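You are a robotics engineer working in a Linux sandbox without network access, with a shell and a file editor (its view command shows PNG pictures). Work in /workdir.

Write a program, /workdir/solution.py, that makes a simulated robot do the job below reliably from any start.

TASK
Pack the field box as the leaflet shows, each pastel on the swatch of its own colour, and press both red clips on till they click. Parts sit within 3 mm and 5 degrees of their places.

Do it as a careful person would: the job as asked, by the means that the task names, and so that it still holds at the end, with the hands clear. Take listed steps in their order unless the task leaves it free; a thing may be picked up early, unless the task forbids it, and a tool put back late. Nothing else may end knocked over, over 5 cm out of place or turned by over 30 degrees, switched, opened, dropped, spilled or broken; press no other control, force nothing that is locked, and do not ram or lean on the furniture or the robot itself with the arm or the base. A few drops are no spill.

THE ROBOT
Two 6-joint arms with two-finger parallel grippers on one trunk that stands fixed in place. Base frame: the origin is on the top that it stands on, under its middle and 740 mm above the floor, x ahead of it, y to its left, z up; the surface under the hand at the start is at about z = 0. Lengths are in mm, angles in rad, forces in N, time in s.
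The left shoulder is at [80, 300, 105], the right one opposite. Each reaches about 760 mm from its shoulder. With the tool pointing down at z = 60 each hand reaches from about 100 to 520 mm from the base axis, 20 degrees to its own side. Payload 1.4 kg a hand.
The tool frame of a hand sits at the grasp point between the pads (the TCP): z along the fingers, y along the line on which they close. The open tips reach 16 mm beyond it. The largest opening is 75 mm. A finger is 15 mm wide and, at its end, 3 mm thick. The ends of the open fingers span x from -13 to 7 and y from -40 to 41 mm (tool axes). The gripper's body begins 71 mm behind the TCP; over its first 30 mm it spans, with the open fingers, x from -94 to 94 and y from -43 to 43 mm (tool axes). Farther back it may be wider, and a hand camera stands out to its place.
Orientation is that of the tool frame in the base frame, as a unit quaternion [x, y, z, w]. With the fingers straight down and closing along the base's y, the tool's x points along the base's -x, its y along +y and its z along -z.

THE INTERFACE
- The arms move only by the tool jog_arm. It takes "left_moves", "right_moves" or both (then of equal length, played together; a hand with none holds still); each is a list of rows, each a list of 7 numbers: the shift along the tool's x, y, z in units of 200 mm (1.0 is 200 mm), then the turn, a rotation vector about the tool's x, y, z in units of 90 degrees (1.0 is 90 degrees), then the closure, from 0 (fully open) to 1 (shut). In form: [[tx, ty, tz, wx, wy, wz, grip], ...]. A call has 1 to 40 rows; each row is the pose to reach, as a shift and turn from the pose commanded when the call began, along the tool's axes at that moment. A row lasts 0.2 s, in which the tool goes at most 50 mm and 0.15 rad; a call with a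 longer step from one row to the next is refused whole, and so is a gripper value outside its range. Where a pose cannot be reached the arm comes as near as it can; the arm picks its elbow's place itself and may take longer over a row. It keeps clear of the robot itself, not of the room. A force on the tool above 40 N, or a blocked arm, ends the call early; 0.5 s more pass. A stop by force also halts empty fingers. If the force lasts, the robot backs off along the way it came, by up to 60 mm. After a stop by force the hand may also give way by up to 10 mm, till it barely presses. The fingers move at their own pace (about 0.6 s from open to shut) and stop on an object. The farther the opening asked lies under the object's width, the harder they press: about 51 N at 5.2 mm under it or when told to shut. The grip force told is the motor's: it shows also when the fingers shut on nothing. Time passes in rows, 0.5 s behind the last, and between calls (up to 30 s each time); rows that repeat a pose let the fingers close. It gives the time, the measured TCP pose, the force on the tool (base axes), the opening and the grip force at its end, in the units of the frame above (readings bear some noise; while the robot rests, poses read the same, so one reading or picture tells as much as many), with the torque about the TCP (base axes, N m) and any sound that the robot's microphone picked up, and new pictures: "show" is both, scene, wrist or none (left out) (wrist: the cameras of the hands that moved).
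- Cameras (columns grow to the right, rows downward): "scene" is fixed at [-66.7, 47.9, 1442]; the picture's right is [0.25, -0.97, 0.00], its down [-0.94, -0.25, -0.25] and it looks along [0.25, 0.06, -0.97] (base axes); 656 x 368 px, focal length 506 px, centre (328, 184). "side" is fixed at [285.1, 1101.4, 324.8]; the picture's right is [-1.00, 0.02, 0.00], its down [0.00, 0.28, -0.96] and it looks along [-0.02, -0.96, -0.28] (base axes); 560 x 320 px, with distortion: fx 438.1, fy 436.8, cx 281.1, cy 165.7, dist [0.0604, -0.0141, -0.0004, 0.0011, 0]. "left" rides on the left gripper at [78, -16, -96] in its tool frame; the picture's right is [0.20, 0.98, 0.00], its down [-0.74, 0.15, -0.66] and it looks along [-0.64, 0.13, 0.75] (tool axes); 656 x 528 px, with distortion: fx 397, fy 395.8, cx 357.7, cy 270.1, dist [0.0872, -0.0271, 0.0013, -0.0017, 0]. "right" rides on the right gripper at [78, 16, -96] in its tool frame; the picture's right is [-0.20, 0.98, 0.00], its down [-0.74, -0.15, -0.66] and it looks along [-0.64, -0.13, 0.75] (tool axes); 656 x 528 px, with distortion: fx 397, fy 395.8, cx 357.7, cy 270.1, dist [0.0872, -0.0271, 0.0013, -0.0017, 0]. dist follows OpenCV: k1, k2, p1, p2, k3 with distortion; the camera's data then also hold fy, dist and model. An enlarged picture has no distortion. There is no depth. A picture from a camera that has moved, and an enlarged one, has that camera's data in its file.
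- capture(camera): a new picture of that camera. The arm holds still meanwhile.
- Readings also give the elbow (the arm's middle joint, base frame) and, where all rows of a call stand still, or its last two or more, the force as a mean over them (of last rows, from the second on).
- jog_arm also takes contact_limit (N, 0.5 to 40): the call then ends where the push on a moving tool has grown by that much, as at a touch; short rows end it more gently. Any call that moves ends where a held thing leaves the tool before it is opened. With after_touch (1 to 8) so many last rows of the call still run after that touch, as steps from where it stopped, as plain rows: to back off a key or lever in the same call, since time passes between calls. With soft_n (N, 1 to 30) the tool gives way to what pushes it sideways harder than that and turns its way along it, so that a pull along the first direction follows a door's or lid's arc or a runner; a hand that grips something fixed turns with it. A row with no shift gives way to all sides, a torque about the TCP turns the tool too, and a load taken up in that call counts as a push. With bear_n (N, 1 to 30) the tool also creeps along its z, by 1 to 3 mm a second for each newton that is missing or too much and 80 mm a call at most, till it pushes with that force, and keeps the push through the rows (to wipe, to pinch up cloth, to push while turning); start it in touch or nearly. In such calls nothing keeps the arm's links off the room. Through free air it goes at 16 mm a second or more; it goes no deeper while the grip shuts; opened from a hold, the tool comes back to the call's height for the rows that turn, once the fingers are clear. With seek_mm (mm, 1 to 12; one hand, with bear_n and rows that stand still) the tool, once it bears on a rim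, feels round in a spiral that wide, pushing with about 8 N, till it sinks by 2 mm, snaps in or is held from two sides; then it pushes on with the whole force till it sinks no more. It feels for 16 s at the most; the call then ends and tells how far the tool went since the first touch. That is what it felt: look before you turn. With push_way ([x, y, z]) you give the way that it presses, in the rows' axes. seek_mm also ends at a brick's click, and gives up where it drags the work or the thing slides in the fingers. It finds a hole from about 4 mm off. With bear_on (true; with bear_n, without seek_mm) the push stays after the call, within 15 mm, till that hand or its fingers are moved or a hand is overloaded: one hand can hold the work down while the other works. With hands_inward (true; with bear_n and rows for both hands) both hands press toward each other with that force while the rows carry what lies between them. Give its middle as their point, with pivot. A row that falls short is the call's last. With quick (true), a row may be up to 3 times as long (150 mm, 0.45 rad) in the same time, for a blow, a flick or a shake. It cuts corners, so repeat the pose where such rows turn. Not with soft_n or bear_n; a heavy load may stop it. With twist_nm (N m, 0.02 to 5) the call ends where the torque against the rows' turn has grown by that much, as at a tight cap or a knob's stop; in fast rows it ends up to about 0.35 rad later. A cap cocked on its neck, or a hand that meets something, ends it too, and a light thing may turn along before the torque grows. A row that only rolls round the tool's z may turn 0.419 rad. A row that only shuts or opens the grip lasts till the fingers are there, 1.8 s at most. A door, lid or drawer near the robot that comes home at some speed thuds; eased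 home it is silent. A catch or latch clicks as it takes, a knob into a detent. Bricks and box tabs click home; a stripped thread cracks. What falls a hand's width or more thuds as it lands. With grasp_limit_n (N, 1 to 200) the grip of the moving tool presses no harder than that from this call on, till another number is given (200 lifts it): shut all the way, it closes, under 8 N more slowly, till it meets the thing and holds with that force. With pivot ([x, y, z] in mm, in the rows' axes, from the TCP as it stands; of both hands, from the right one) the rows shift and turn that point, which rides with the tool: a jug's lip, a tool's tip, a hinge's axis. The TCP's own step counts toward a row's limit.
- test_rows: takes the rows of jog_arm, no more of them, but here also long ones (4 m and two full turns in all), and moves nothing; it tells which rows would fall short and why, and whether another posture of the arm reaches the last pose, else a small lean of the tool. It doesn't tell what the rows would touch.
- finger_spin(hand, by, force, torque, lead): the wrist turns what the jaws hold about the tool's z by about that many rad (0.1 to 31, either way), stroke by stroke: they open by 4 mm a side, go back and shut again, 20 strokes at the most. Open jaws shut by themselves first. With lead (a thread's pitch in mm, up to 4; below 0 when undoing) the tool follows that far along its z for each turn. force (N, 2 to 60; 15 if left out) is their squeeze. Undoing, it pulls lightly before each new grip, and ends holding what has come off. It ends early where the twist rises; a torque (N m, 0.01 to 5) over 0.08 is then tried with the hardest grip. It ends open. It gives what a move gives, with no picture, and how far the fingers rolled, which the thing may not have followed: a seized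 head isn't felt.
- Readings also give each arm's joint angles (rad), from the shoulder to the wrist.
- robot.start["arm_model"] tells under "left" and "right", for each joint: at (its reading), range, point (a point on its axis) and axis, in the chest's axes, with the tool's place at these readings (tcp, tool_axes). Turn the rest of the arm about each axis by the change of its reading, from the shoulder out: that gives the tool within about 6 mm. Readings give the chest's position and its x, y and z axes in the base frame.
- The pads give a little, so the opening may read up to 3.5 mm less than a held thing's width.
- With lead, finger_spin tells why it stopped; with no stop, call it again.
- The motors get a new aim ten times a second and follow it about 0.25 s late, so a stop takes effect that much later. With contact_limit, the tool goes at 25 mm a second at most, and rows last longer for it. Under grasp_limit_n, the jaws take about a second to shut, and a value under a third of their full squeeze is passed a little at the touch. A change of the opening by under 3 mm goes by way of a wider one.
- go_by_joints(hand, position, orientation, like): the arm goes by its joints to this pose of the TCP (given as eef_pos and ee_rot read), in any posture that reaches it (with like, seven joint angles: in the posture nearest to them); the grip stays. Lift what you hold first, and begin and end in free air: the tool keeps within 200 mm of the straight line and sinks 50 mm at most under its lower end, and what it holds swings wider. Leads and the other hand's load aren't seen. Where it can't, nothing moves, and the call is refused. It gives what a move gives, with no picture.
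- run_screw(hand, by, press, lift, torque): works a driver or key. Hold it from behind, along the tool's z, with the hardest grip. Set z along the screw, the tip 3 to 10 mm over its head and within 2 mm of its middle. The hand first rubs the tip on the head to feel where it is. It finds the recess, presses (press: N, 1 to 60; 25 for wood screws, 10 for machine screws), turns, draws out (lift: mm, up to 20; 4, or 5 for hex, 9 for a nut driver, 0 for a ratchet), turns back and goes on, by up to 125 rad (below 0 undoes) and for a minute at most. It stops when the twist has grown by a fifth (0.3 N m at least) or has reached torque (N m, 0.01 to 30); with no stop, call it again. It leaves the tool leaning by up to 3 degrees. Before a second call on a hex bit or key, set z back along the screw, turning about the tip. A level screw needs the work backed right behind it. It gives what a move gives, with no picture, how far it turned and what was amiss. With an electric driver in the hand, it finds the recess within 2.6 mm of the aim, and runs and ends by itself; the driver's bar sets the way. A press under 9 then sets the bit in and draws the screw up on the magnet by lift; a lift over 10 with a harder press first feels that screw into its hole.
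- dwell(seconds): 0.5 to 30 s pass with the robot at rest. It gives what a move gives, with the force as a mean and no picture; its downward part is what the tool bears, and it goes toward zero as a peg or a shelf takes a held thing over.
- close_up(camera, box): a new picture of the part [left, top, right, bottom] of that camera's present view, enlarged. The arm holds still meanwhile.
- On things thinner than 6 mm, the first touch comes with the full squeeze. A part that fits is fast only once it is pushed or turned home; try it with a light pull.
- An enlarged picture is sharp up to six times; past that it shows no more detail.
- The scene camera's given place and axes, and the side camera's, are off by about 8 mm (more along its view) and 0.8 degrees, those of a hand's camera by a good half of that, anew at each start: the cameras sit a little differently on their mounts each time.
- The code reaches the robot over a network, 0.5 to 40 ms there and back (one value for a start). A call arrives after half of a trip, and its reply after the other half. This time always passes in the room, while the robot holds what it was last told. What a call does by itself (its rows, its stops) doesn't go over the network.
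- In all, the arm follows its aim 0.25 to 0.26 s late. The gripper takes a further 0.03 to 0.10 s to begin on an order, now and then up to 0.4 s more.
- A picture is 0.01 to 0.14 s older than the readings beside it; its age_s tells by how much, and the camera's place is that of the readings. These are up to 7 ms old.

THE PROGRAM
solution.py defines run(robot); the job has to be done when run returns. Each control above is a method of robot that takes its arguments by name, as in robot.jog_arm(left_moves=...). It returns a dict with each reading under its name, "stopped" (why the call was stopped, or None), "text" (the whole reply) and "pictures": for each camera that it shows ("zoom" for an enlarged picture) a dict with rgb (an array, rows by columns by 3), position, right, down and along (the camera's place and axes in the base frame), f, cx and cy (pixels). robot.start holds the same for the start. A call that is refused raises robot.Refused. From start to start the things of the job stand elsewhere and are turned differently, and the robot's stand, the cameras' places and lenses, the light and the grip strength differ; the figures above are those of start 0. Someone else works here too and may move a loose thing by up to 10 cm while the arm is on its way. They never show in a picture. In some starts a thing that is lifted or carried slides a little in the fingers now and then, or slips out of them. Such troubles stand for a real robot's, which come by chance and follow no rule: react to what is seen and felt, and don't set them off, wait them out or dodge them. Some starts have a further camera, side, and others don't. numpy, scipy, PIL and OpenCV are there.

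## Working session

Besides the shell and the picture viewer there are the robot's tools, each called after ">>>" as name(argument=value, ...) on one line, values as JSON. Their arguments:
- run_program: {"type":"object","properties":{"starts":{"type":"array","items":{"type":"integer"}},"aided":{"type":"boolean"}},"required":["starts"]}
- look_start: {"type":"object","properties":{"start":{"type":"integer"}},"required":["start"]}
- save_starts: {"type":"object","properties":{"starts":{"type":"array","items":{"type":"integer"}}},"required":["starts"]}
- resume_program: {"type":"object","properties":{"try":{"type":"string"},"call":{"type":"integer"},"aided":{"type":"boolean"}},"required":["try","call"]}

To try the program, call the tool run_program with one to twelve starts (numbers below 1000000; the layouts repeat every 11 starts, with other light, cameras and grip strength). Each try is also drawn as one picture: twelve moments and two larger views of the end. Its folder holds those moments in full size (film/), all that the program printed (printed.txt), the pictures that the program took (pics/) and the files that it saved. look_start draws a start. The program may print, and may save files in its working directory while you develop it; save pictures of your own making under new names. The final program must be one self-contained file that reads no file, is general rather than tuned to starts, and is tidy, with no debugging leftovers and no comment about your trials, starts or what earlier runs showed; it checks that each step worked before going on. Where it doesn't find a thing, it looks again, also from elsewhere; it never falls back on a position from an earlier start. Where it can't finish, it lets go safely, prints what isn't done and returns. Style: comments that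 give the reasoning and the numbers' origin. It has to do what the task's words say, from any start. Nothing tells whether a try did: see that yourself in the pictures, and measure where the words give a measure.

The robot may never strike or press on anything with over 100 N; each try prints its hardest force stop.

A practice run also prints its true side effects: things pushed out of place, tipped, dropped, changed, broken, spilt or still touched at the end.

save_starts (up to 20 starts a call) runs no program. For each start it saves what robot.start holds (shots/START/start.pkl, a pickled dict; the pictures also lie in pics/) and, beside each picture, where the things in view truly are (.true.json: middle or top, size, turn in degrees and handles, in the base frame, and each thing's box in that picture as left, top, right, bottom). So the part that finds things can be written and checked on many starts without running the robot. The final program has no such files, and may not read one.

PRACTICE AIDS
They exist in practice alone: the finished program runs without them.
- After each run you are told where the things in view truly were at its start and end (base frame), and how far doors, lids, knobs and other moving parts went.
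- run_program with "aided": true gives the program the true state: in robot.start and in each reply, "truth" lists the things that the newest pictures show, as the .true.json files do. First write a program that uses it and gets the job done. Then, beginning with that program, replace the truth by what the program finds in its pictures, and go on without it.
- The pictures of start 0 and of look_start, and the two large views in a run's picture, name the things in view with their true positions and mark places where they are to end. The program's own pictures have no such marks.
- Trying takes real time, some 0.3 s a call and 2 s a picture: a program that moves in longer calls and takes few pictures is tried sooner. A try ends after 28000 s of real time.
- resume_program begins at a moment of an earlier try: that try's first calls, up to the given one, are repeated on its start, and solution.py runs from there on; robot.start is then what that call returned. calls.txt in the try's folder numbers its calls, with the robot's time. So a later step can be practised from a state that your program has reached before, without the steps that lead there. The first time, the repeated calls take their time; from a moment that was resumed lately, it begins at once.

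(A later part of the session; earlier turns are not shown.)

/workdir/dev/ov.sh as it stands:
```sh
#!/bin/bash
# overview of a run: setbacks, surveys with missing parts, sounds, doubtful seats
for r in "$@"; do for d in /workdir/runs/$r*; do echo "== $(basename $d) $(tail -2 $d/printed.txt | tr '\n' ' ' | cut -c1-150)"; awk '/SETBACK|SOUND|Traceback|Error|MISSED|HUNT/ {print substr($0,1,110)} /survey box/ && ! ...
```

```bash
cd /workdir; cat src/h_work*
```

```text
# ---------------------------------------------------------------- handling the parts

def stray(part, T, seat):
    """How far a part at T is from a seat: its corners' greatest sideways and upward miss."""
    points = corners(part.blocks)[0, ::2]
    miss = apply(inv(seat) @ T, points) - points
    return np.linalg.norm(miss[:, :2], axis=1).max(), miss[:, 2].max()


def apparent(view, part, T, seat):
    """The same miss for its top corners, across the line of sight, which a picture tells best."""
    top = corners(part.blocks)[0, 1::2]
    sight, miss = unit(apply(seat, top) - view.T[:3, 3]), apply(T, top) - apply(seat, top)
    return np.linalg.norm(np.cross(miss, sight), axis=1).max()


def way_in(part, end):
    """A part's poses on its way into the box, in its seat's frame.

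    Covers and clips go straight down their chamfers. The places of dividers and pastels have
    none at their ends and are only some 2 mm longer than they, which is the way that the camera
    judges worst. So one end goes in first, short of its wall, slides up to that, and then the
    other end comes down. A step is that end's shift and height, and the slant in degrees.
    """
    if part.kind == 'pastel':
        steps = ([(-2, 11, 5)] + [(-4, height, 10) for height in (11, 9, 7.5, 6, 4.5, 2, 0)]
                 + [(shift, 0, 10) for shift in (-1, 2, 4)] + [(4, 0, angle) for angle in (8, 6, 4, 2)]
                 + [(shift, -1, 0) for shift in (4, 2, 0)])
    elif part.kind == 'divider':    # its grooves are 4 mm deep, so it cannot stay as far short
        steps = ([(-1, 36, 2.5)] + [(-1.5, height, 5) for height in (36, 34.5, 33, 31.5, 30, 28.5, 27, 25)]
                 + [(shift, 25, 5) for shift in (0.5, 2, 3)] + [(3, 25, angle) for angle in (4, 3, 2, 1, 0)]
                 + [(max(height - 13, 0) / 4, height, 0) for height in range(23, -2, -3)])
    else:
        steps = [(0, height, 0) for height in (*(part.entry + np.linspace(3, -5, 7)), *range(part.entry - 5, 0, -4), -1)]
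    tip = np.array([end * part.hold[3], 0, 0])
    return [pose(tip + [end * shift, 0, height]) @ turn(y=end * angle) @ pose(-tip) for shift, height, angle in steps]


class Job(Survey):
    """The map stays as the scene camera gives it, since that keeps neighbours true to each
    other. What a hand sees differs from it by that arm's errors and steers only that hand."""

    def __init__(self, robot):
        super().__init__(robot)
        self.setbacks = 0       # how many there have been in a row
        self.presses = {}       # for each clip on the box: which arm pressed it, and from where

    def make_way(self, arm):
        """Park the other arm, and cruise 20 mm over the highest thing; cloths reach 50 mm."""
        top = max([apply(T, corners(blocks))[..., 2].max() for T, blocks in self.things()] + [50])
        for other in self.arms:
            other.cruise = top + 20
            if other is not arm and other.aim[0] * other.side < 0.8:
                other.rest()

    def spot(self, view, part):
        """Search a hand's whole picture for a part, on the ground and at three levels in the box."""
        middle = view.on_level(view.centre * [1, 0.7], 0)[:2]
        plan = Overhead([view], middle - 240, middle + 240)
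        taken = [p.T if p.T is not None else self.box @ p.seat for p in self.parts if p.T is not None or p.packed]
        rivals = [p.mark[6:9] for p in self.parts if p.kind == part.kind and p.T is None and not p.packed]
        best = 0.7, None
        for ground in (BOARD_TOP / 2, *(self.box[2, 3] + np.array([SWATCH + 4, SWATCH + 17, RIM]))):
            for _, T in plan.rectangles(part.mark, 25, ground):
                colour, mottle = paint(view, apply(T, top_points(part)))
                inside = (abs(apply(inv(self.box), T[:3, 3])[:2]) < (150, 90)).all()
                if (mottle > 2 or inside != (ground > BOARD_TOP) or likeness(colour, part.mark[6:9]) < 0.5
                        or colour_distance(colour, part.mark[6:9]) > colour_distance(colour, np.array(rivals)).min()):
                    continue
                fit = fit_blocks([view], part.blocks, T, spread(2, 2, 5, 6, 6, 3))
                if (fit.support > best[0] and fit.count > 30 and fit.T[2, 3] > ground - 10
                        and all(np.linalg.norm(gap(other, fit.T)[:3]) > 12 for other in taken)):
                    best = fit.support, fit.T
        return best[1]

    def hunt(self, part):
        """Look for a part that the scene camera does not show with the hands' cameras, first
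        where it was lost. Each look takes in some 300 by 200 mm."""
        start = self.box[:2, 3] if part.last is None else part.last
        places = [start, *sorted(grid([110, 290, 470], np.arange(-340, 641, 196)), key=lambda p: np.linalg.norm(p - start))]
        for place in places:
            arm = min(self.arms, key=lambda a: abs(np.linalg.norm(place - a.base[:2]) - 350) - 40 * a.side)
            self.make_way(arm)
            arm.open_to(75)
            out = place - arm.base[:2]
            T = pose((*(arm.base[:2] + unit(out) * np.linalg.norm(out).clip(200, 450)), 130))
            arm.travel(self.lookout(arm, T, np.degrees(np.arctan2(out[1], out[0])) + np.array([0, 45, -45])), look=True)
            view = arm.view()
            for T, blocks in self.things(box=BOX):
                view.hide(T @ pose((0, 0, -3)), corners(blocks))
            part.T = self.spot(view, part)
            if part.T is not None:
                return
        raise Setback(f'the {part.name} is nowhere to be seen')

    def sight(self, arm, part, guess, doubt):
        """A loose part's pose by the hand's picture; None where it shows too poorly."""
        view = arm.view()
        for T, blocks in self.things(part, BOX):
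            if np.linalg.norm(T[:3, 3] - part.T[:3, 3]) < 250:
                view.hide(guess @ inv(part.T) @ T, corners(blocks))
        if view.sees(apply(guess, top_points(part))).mean() < 0.35:
            return None
        fit = fit_blocks([view], part.blocks, guess, spread(doubt, doubt, 2, 1.5, 1.5, 1.5))
        if fit.support < 0.6:
            wider = fit_blocks([view], part.blocks, guess, 2.5 * spread(doubt, doubt, 2, 1.5, 1.5, 1.5))
            fit = max(fit, wider, key=lambda f: f.support - 0.1 * (f is wider))
        if fit.support > 0.45:
            return fit.T
        if fit.support < 0.2 or doubt > 3:      # from close by, the hand's shadow dims the edges
            part.T, part.last = None, part.T[:2, 3]
            part.absent.append(part.last)
            raise Setback(f'the {part.name} is not where it was')
        return None

    def choose(self, part):
        """The cheapest way to take a part that the robot agrees to."""
        for arm, grasp in itertools.islice(self.options(part, self.arms), 150):
            self.make_way(arm)
            arm.open_to(grasp.opening)
            if arm.reaches(part.T @ grasp.reach):
                return arm, grasp
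        raise Setback(f'no arm gets at the {part.name}')

    def approach(self, arm, part, grasp):
        """Bring the hand high over a part, and tell where the part is by its picture."""
        arm.travel(arm.lifted(arm.near(part.T @ grasp.reach)), look=True)
        T = self.sight(arm, part, part.T, 5)
        if T is None:       # it lies behind a wall, so look along that
            arm.travel(self.lookout(arm, part.T, [grasp.side + 90, grasp.side - 90]), look=True)
            T = self.sight(arm, part, part.T, 5)
        return part.T if T is None else T

    def close_in(self, arm, part, grasp, T):
        """Look again from just above the part, and bring the fingers round it."""
        rise = pose((0, 0, part.hold[5] - part.tip + 7))
        for _ in range(3):
            arm.travel(arm.near(rise @ T @ grasp.reach), look=True)
            before, T = T, self.sight(arm, part, T, 2.5)
            T = before if T is None else T
            if np.linalg.norm(gap(before, T)[:3]) < 5:
                break
        above = arm.near(rise @ T @ grasp.reach)
        arm.go([above] + arm.line(T @ grasp.reach, 10, above), settle=True)
        return T

    def pick(self, part):
        """Take a part and tell which arm has it. A kind of grasp that fails is used less readily."""
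        for _ in range(2):
            arm, grasp = self.choose(part)
            key = part, arm, grasp.side
            self.shunned[key] = self.shunned.get(key, 0) + 3
            T = self.approach(arm, part, grasp)
            if stray(part, T, part.T)[0] < 15:      # more than the arm's error: it has been moved
                break
            part.T = T
        T = self.close_in(arm, part, grasp, T)
        arm.grip(part.force)
        arm.clicked = False
        if not -3 < arm.opening - grasp.width < 2:
            raise Setback(f'the fingers missed the {part.name}')
        self.shunned[key] -= 3
        pull = 0
        if self.pinned(part):       # lifting would overturn the box, so draw it out lengthwise
            pull = 35 * np.sign(part.T[:3, 0] @ (part.T[:3, 3] - apply(self.box, self.over_box(part)).mean(0)))
        # The pads square the part up in three ways; in the others it keeps the hand's miss.
        arm.taken = arm.held = nudge(gap(arm.tool(), T @ grasp.reach) * [1, 0, 1, 0, 1, 0]) @ grasp.held
        arm.part, arm.width, part.origin, part.T = part, grasp.width, part.T @ pose((pull, 0, 0)), None
        if pull:
            arm.go(arm.line(T @ pose((pull, 0, 0)) @ grasp.reach, 2.5))
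        return arm

    def see_load(self, arm, view):
        """Find how the part sits in the fingers. Along the pads it is off by up to 2 mm and
        2 degrees from how it was taken. That it has slid farther is believed only if the picture
        shows it clearly, which a dark pastel between dark fingers seldom does."""
        blocks, tool = arm.part.blocks, arm.tool()
        across = abs(arm.held[1, :2]) > 0.7

        def fit_within(slack):
            doubt = spread(*np.where(across, 0.5, slack), slack, *np.where(across, slack, 1), 1)
            return fit_blocks([view], blocks, tool @ arm.taken, doubt, normal=across.argmax())
        fit = fit_within(2)
        if fit.support < 0.9:
            slid = fit_within(5)
            if slid.support > min(max(fit.support + 0.1, 0.8), fit.support + 0.35):
                fit, arm.taken = slid, inv(tool) @ slid.T
        if fit.support < 0.2:
            raise Setback(f'the {arm.part.name} is not in the fingers as it should be')
        if fit.support > 0.5:
            arm.held = inv(tool) @ fit.T
        view.hide(tool @ arm.held, corners(blocks))

    def see_box(self, arm, view, doubt):
        """Packed dividers and covers have little play, so they serve as marks too. The box's
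        height and tilt are measured only where much of it is in view, and else kept."""
        marks, others = np.vstack([BOX, self.contents(KINDS[::2])]), self.contents(KINDS[1::2])
        guess = levelled(arm.box, self.box)
        fit = fit_blocks([view], marks, guess, spread(doubt, doubt, 2, 0.2, 0.2, doubt / 3), others)
        if fit.count > 350 and fit.support < (0.85 if doubt > 2 else 0.7):
            free = [fit_blocks([view], marks, guess @ pose((0, 0, rise)), spread(doubt + 1, doubt + 1, 4, 2, 2, 1.5), others)
                    for rise in (-4, 0, 4)]
            fit = max(fit, *free, key=lambda f: f.support - 0.04 * (f in free))
        closed = any(p.packed for p in self.parts if p.kind == 'cover')     # no colours to go by then
        if fit.support < 0.5 or (not closed and pocket_off(view, fit.T, self.box_in_colour())):
            raise Setback('the box is not where it was')
        arm.box = fit.T
        if fit.count > 500 and fit.support > 0.72:
            self.box = self.box @ nudge(gap(self.box, levelled(self.box, fit.T)) / 2)

    def see_both(self, arm, doubt=2):
        view = arm.view()
        self.see_load(arm, view)
        self.see_box(arm, view, doubt)

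    def let_go(self, arm):
        arm.open_to(arm.width + 8)
        arm.grip()
        arm.part = None
        arm.rise()

    def set_down(self, arm):
        part = arm.part
        self.make_way(arm)
        T = self.free_spot(arm, self.arms)
        arm.travel(arm.lifted(arm.near(T @ inv(arm.held))), look=True)
        try:
            self.see_load(arm, arm.view())
        except Setback:
            pass        # the arm is soft enough to set it down however it hangs
        path = arm.line(pose((0, 0, -4)) @ T @ inv(arm.held), 12)
        arm.drive(path + path[-1:] * 2)
        part.T = T
        self.let_go(arm)

    def lower(self, arm, seat):
        """Line the part up just over its opening, lower it, and tell whether it went in.

        The aims swing by a little more than the joints' friction meanwhile, so that the box can
        guide it. After a miss they shift by a little more than the play, to one side and then to
        the other: for a pastel across, for the others, whose sides have chamfers, along the view."""
        part = arm.part
        for _ in range(4):
            goal = arm.box @ seat @ pose((0, 0, part.entry + 4)) @ inv(arm.held)
            arm.go(arm.line(goal, 15), look=True)
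            self.see_both(arm)
            if stray(part, goal @ arm.held, arm.box @ seat)[0] < 1:
                break
        shift = (0, -1.3, 1.3)[part.misses % 3]
        hand = inv(arm.held) @ pose((0, shift, 0) if part.kind == 'pastel' else (shift, 0, 0))
        ends = [np.sign(arm.held[0, 0])] if part.kind == 'divider' else [1, -1]     # the end in view
        ways = [[arm.box @ seat @ T @ hand for T in way_in(part, end)] for end in ends]
        way = min(ways, key=lambda way: self.hand_cost(arm, way[len(way) // 2], arm.width, part))
        path = [arm.near(T) + 1.2 * arm.FRICTION * (-1) ** k for k, T in enumerate(way)]
        arm.drive(path + [arm.near(arm.box @ seat @ pose((0, 0, -1.5)) @ inv(arm.held))] * 2, look=True)
        if arm.clicked:
            return True
        if part.kind != 'divider':      # its groove hides its end; on the rim it holds the hand 10 mm up
            self.see_both(arm)
        aside, above = stray(part, arm.tool() @ arm.held, arm.box @ seat)
        return aside < 8 and above < min(part.entry - 2.5, 7.5)     # else an end may be on the rim

    def press(self, arm):
        """Press a clip on with the open fingertips, beside its handle. Fingers that grip it may
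        pull it loose again, which takes only some 8 N. The arm gives 0.75 N for each mm that its
        aim lies too deep: about 12, 16 and 22 N here."""
        arm.open_to(arm.width + 8)
        arm.grip()
        rest = arm.tool(arm.aim)
        for depth in (16, 22, 30):
            path = arm.line(pose((0, 0, -depth)) @ rest, 3)
            arm.drive(path + path[-1:] * 2)
            if arm.clicked:
                break
        arm.go(arm.line(rest, 8))

    def fastened(self):
        return sum(arm.clicks for arm in self.arms)

    def fasten(self):
        """Press the clips anew if the sounds tell that one is loose; they do not tell which."""
        clips = [part for part in self.presses if part.packed]
        for part in clips:
            if self.fastened() < len(clips):
                arm, aim = self.presses[part]
                self.make_way(arm)
                arm.open_to(75)
                arm.travel(aim, settle=True)
                arm.clicked, arm.width = False, 2 * part.hold[3]
                self.press(arm)
                arm.rise()
        if self.fastened() < len(clips):
            raise Setback('a clip has not clicked')

    def inspect(self, arm, part, seat):
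        """Look at a part in the box from its side, where a raised end shows best."""
        arm.open_to(75)
        arm.travel(self.lookout(arm, arm.box @ seat, [90, -90]), look=True)
        view, others = arm.view(), moved(np.vstack([BOX, self.contents()]), inv(seat))
        bare = arm.view()
        bare.hide(arm.box @ seat, corners(part.blocks))
        self.see_box(arm, bare, 3)
        seat = arm.box @ seat
        snug = fit_blocks([view], part.blocks, seat, spread(0.7, 0.5, 1, 1, 0.5, 0.5), others, start=seat, reach=2)
        loose = fit_blocks([view], part.blocks, seat, spread(2, 1.5, 4, 3, 3.5, 1.5), others, normal=1)
        fit = loose if loose.support > snug.support + 0.1 else snug
        if fit.support < 0.45 or apparent(view, part, fit.T, seat) > 2.4:
            part.T = self.box @ inv(arm.box) @ (fit.T if fit.support > 0.45 else seat)
            part.misses += 1
            raise Setback(f'the {part.name} does not sit right')

    def insert(self, arm, seat):
        """Bring the held part to its seat, let go and look whether it sits there."""
        part = arm.part
        arm.travel(arm.lifted(arm.near(arm.box @ seat @ pose((0, 0, part.entry + 4)) @ inv(arm.held))), look=True)
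        self.see_both(arm, 5)
        for _ in range(3):
            if self.seating(arm, part, arm.held, arm.width)[0] > 25:
                return      # it has turned in the fingers
            if self.lower(arm, seat):
                break
            part.misses += 1
        else:
            return
        part.T = self.box @ seat
        if part.kind == 'clip':
            self.presses[part] = arm, arm.aim
            self.press(arm)
        # Until it has been looked at, it may stand on the rim.
        arm.cruise = max(arm.cruise, self.box[2, 3] + RIM + part.blocks[:, 5].max() + 8)
        self.let_go(arm)
        if not arm.clicked:
            self.inspect(arm, part, seat)
        part.T, part.packed = None, True

    def holder(self, part):
        return next((arm for arm in self.arms if arm.part is part), None)

    def empty_hands(self, but=None):
        for arm in self.arms:
            if arm.part not in (None, but):
                self.set_down(arm)

    def locate(self, part):
        self.empty_hands(but=part)
        if part.T is None and not self.holder(part):
            self.hunt(part)

    def pack(self, part):
        """Pack a part, by way of a free spot where it must change hands or grips."""
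        for _ in range(3):
            self.locate(part)
            arm = self.holder(part) or self.pick(part)
            self.make_way(arm)
            cost, seat = self.seating(arm, part, arm.held, arm.width)
            if cost < 3 * REGRIP:
                self.insert(arm, seat)
            if part.packed:
                return
            self.set_down(arm)
        raise Setback(f'no grip on the {part.name} serves to pack it')

    def secure(self, part):
        """Make sure that a part is found and that the box does not rest on it."""
        self.locate(part)
        if self.pinned(part):
            self.pick(part)
            self.box = levelled(self.box, pose((0, 0, BOARD_TOP)))
            self.empty_hands()
            self.survey()

    def free_hand(self, arm):
        """After a setback: find out what a closed hand has, and open it unless that is a free part."""
        part, arm.part = arm.part, None
        arm.grip()
        if part and arm.clicked and part.kind == 'clip':    # lifting it would lift the box
            part.T, part.packed = None, True
            self.presses.setdefault(part, (arm, arm.aim))
        elif part and arm.closure == 1 and arm.holding():
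            if arm.reply[arm.name + '_contact_force'][2] > -3.5:    # a part alone reads 2 N at most
                arm.part = part
                return
            part.T = self.box @ part.seat       # the box hangs on it, so put both down again
            sink = (arm.tool() @ arm.held)[2, 3] - part.T[2, 3]
            arm.drive(arm.line(pose((0, 0, -sink)) @ arm.tool(), 4))
        elif part:
            part.last = arm.tool()[:2, 3]
        arm.width = arm.opening
        self.let_go(arm)

    def recover(self, thorough):
        """Get the hands clear, then look at everything anew. A part that is still held stays so
        at first, as the box may have been moved onto a spot that was free."""
        for arm in self.arms:
            if arm.part or arm.closure == 1:
                self.free_hand(arm)
        for arm in self.arms:
            if arm.part:
                arm.rest()
                try:
                    self.follow_box(self.photograph(self.box[:2, 3] - 320, self.box[:2, 3] + 320))
                finally:
                    if thorough:
                        self.set_down(arm)
        if self.plan is not None and not any(arm.part for arm in self.arms):
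            self.survey(wide=thorough)

    def insist(self, tries, step, *arguments):
        """Try a step so many times and tell whether it worked. After a setback nothing is tried
        until the scene has been taken in again. A picture with nothing to fit in it may also
        upset the arithmetic, which counts as a setback."""
        for _ in range(tries):
            try:
                if self.setbacks:
                    self.recover(thorough=self.setbacks > 1)
                step(*arguments)
                self.setbacks = 0
                return True
            except (Setback, self.robot.Refused, ValueError, TypeError, IndexError, cv2.error) as trouble:
                print('Setback:', trouble)
                self.setbacks += 1
        return False

    def prepare(self):
        for arm in self.arms:
            arm.sync()
        self.calibrate()
        self.survey()

    def work(self):
        """Follow the leaflet. No step begins before the one before it is complete."""
        if self.insist(3, self.prepare):
            for part in self.parts:
                self.insist(2, self.secure, part)
            for kind in KINDS:
                if kind in KINDS[2:]:       # the pastels have left room to set things down
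                    self.insist(2, self.survey)
                parts = [p for p in self.parts if p.kind == kind]
                for part in parts * 2:
                    self.insist(4, lambda: part.packed or self.pack(part))
                if not all(p.packed for p in parts):
                    break
        self.insist(3, self.empty_hands)
        self.insist(2, self.fasten)
        for arm in self.arms:
            self.insist(2, arm.rest)
        left = [p.name for p in self.parts if not p.packed]
        if left:
            print('Not packed:', ', '.join(left))
        elif self.fastened() < len(self.presses):
            print('All is packed, but a clip has not clicked.')
        else:
            print('All is packed, and both clips have clicked.')


def run(robot):
    Job(robot).work()
```

```bash
cd /workdir; dev/ov.sh 030 | cut -c1-200 | awk '!/right arm was stopped: out of reach/' | sed -n '/start52/,$p'; cat dev/tr.sh; dev/tr.sh 030_start52 168 200 260
```

```text
== 030_start52 Not packed: purple pastel, blue pastel, teal pastel, green pastel, black pastel, brown pastel, grey pastel, white pastel, cover 1, cover 2, cover 3, c
== 030_start53 All is packed, and both clips have clicked. calls 419 real 1853 cpu 156 
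[267] SEATED brown pastel 2.1
[378] SOUND pop
== 030_start54 All is packed, and both clips have clicked. calls 417 real 1854 cpu 161 
[237] MISSED black pastel 1.1 7.5
[239] MISSED black pastel 1.2 7.5
[241] MISSED black pastel 1.7 7.0
== 030_start55 All is packed, and both clips have clicked. calls 438 real 1949 cpu 178 
[173] MISSED yellow pastel 1.7 8.1
[198] SETBACK the blue pastel is not where it was
[373] SEATED cover 3 2.0
== 030_start56 All is packed, and both clips have clicked. calls 537 real 2336 cpu 268 
[163] SETBACK the left arm was stopped: out of reach
[178] SETBACK the left arm was stopped: out of reach
[196] SETBACK the left arm was stopped: out of reach
[243] SETBACK no grip on the purple pastel serves to pack it
[327] MISSED brown pastel 2.4 7.6
[329] MISSED brown pastel 2.2 7.8
[422] SEATED cover 1 2.4
[422] SETBACK the cover 1 does not sit right
#!/bin/bash
# tr.sh run from to
awk -v a=$2 -v b=$3 '{n=substr($1,2,length($1)-2)+0; if(n>=a&&n<=b)print}' /workdir/runs/$1*/trace.txt | grep -v "rest<" | sed -E 's/ sd \([^)]*\)//; s/ t[0-9]+\.[0-9]$//; s/<[a-z_]+ / /; s/\. +/ /g' | cut -c1-${4:-135}
[169] l grip 15 at [236 -79 41.] w16.4 f14
[171] l insert n24 at [333 304 95.] err (-0.5 0.5 -1.9 | 0.2 0.3 -0.2) F [-1 -0 -0.] w16.4 t524
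[171]   fit fit_within sup 0.77 n38 d (-0.9 -0.2 1.3 | 0.1 -0.3 0.3)
[171]   fit fit_within sup 0.77 n38 d (-1.8 -0.3 2.5 | 0.4 1.0 0.7)
[171]   fit see_box sup 0.77 n971 d (-0.7 2.1 -0.3 | -0.0 0.1 0.4)
[171]   fit see_box sup 0.76 n973 d (-0.7 2.1 3.7 | -0.0 0.1 0.4)
[171]   fit see_box sup 0.77 n971 d (-0.7 2.1 -0.3 | -0.0 0.1 0.4)
[171]   fit see_box sup 0.77 n971 d (-0.7 2.1 -4.3 | -0.0 0.1 0.4)
[172] l lower n11 at [335 303 56.] err (-0.2 -0.4 -0.0 | -0.0 0.1 0.3) F [-1 1 -0.] w16.4 t528
[172]   fit fit_within sup 0.85 n38 d (-0.3 -0.1 0.6 | -0.3 -0.7 0.1)
[172]   fit fit_within sup 0.85 n38 d (-0.5 -0.1 0.8 | -0.3 -0.8 0.2)
[172]   fit see_box sup 0.75 n718 d (0.9 -0.1 0.1 | -0.2 0.0 -0.2)
[173] l lower n20 at [336 303 46.] err (1.0 0.7 1.8 | 0.3 -0.2 -0.3) F [0 0 0.] w16.4 t532
[173]   fit fit_within sup 0.63 n38 d (-0.4 -0.3 0.8 | -0.5 -0.5 0.4)
[173]   fit fit_within sup 0.76 n38 d (-1.1 -0.3 1.5 | -0.4 -0.1 0.5)
[173]   fit see_box sup 0.75 n601 d (0.2 0.8 0.1 | 0.0 -0.3 0.1)
[173] LOWER yellow pastel 1.1 1.3
[175] l grip None at [335 304 46.] w25.6 f0
[176] l rise n3 at [335 304 89.] err (0.8 1.1 0.2 | 0.2 0.1 -0.4) F [-1 -0 -1.] w25.6 t536
[177] l inspect n22 at [336 303 89.] err (0.7 0.4 0.5 | 0.1 -0.1 -0.1) F [-0 0 -0.] w74.8 t541
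[177]   fit see_box sup 0.78 n550 d (-0.7 -1.8 0.8 | 0.0 0.1 -0.3)
[177]   fit see_box sup 0.75 n553 d (-0.8 -1.3 3.8 | 0.2 0.6 -0.1)
[177]   fit see_box sup 0.80 n550 d (-0.7 -1.7 0.5 | 0.1 0.3 -0.2)
[177]   fit see_box sup 0.80 n550 d (-0.7 -1.7 -3.5 | 0.1 0.3 -0.2)
[177]   fit inspect sup 1.00 n50 d (0.0 0.5 0.1 | -0.1 0.2 -0.4)
[177]   fit inspect sup 1.00 n50 d (-0.1 1.6 -1.1 | 1.3 0.5 -0.8)
[177] SEATED yellow pastel 0.7
[177] PACK purple pastel
[179] CHOOSE purple pastel right at [  44 -152 0.] side 180 pitch 20 cost 7.7 open 25 room 2.1
[181] r approach n32 at [  26 -151 87.] err (0.3 -1.0 -0.1 | -0.2 0.1 -0.2) F [ 0 -1 -1.] w25.2 t562
[181]   fit sight sup 0.98 n67 d (-4.1 4.6 2.4 | -1.3 0.1 0.3)
[182] r close_in n10 at [  22 -144 43.] err (-0.3 0.6 0.5 | 0.0 -0.0 0.0) F [-0 0 -1.] w25.2 t565
[182]   fit sight sup 0.91 n67 d (-1.6 0.8 1.5 | -0.1 0.2 -0.0)
[183] r close_in n11 at [  21 -143 29.] err (-0.2 0.5 0.5 | -0.0 -0.1 0.1) F [ 0 -0 0.] w25.2 t568
[185] r grip 15 at [  21 -143 29.] w16.3 f15
[187] SETBACK the right arm was stopped: out of reach
[187] r set_down n23 at [  48 -139 94.] err (-187.1 -77.4 -2.6 | -1.9 -0.4 72.9) F [ 0 -0 -0.] w16.3 t576
[189] r grip None at [  48 -139 94.] w16.3 f14
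[191] SETBACK the right arm was stopped: out of reach
[193] r grip None at [  48 -139 94.] w16.3 f14
[195] SETBACK the right arm was stopped: out of reach
[197] r grip None at [  48 -139 94.] w16.3 f15
[199] SETBACK the right arm was stopped: out of reach
```

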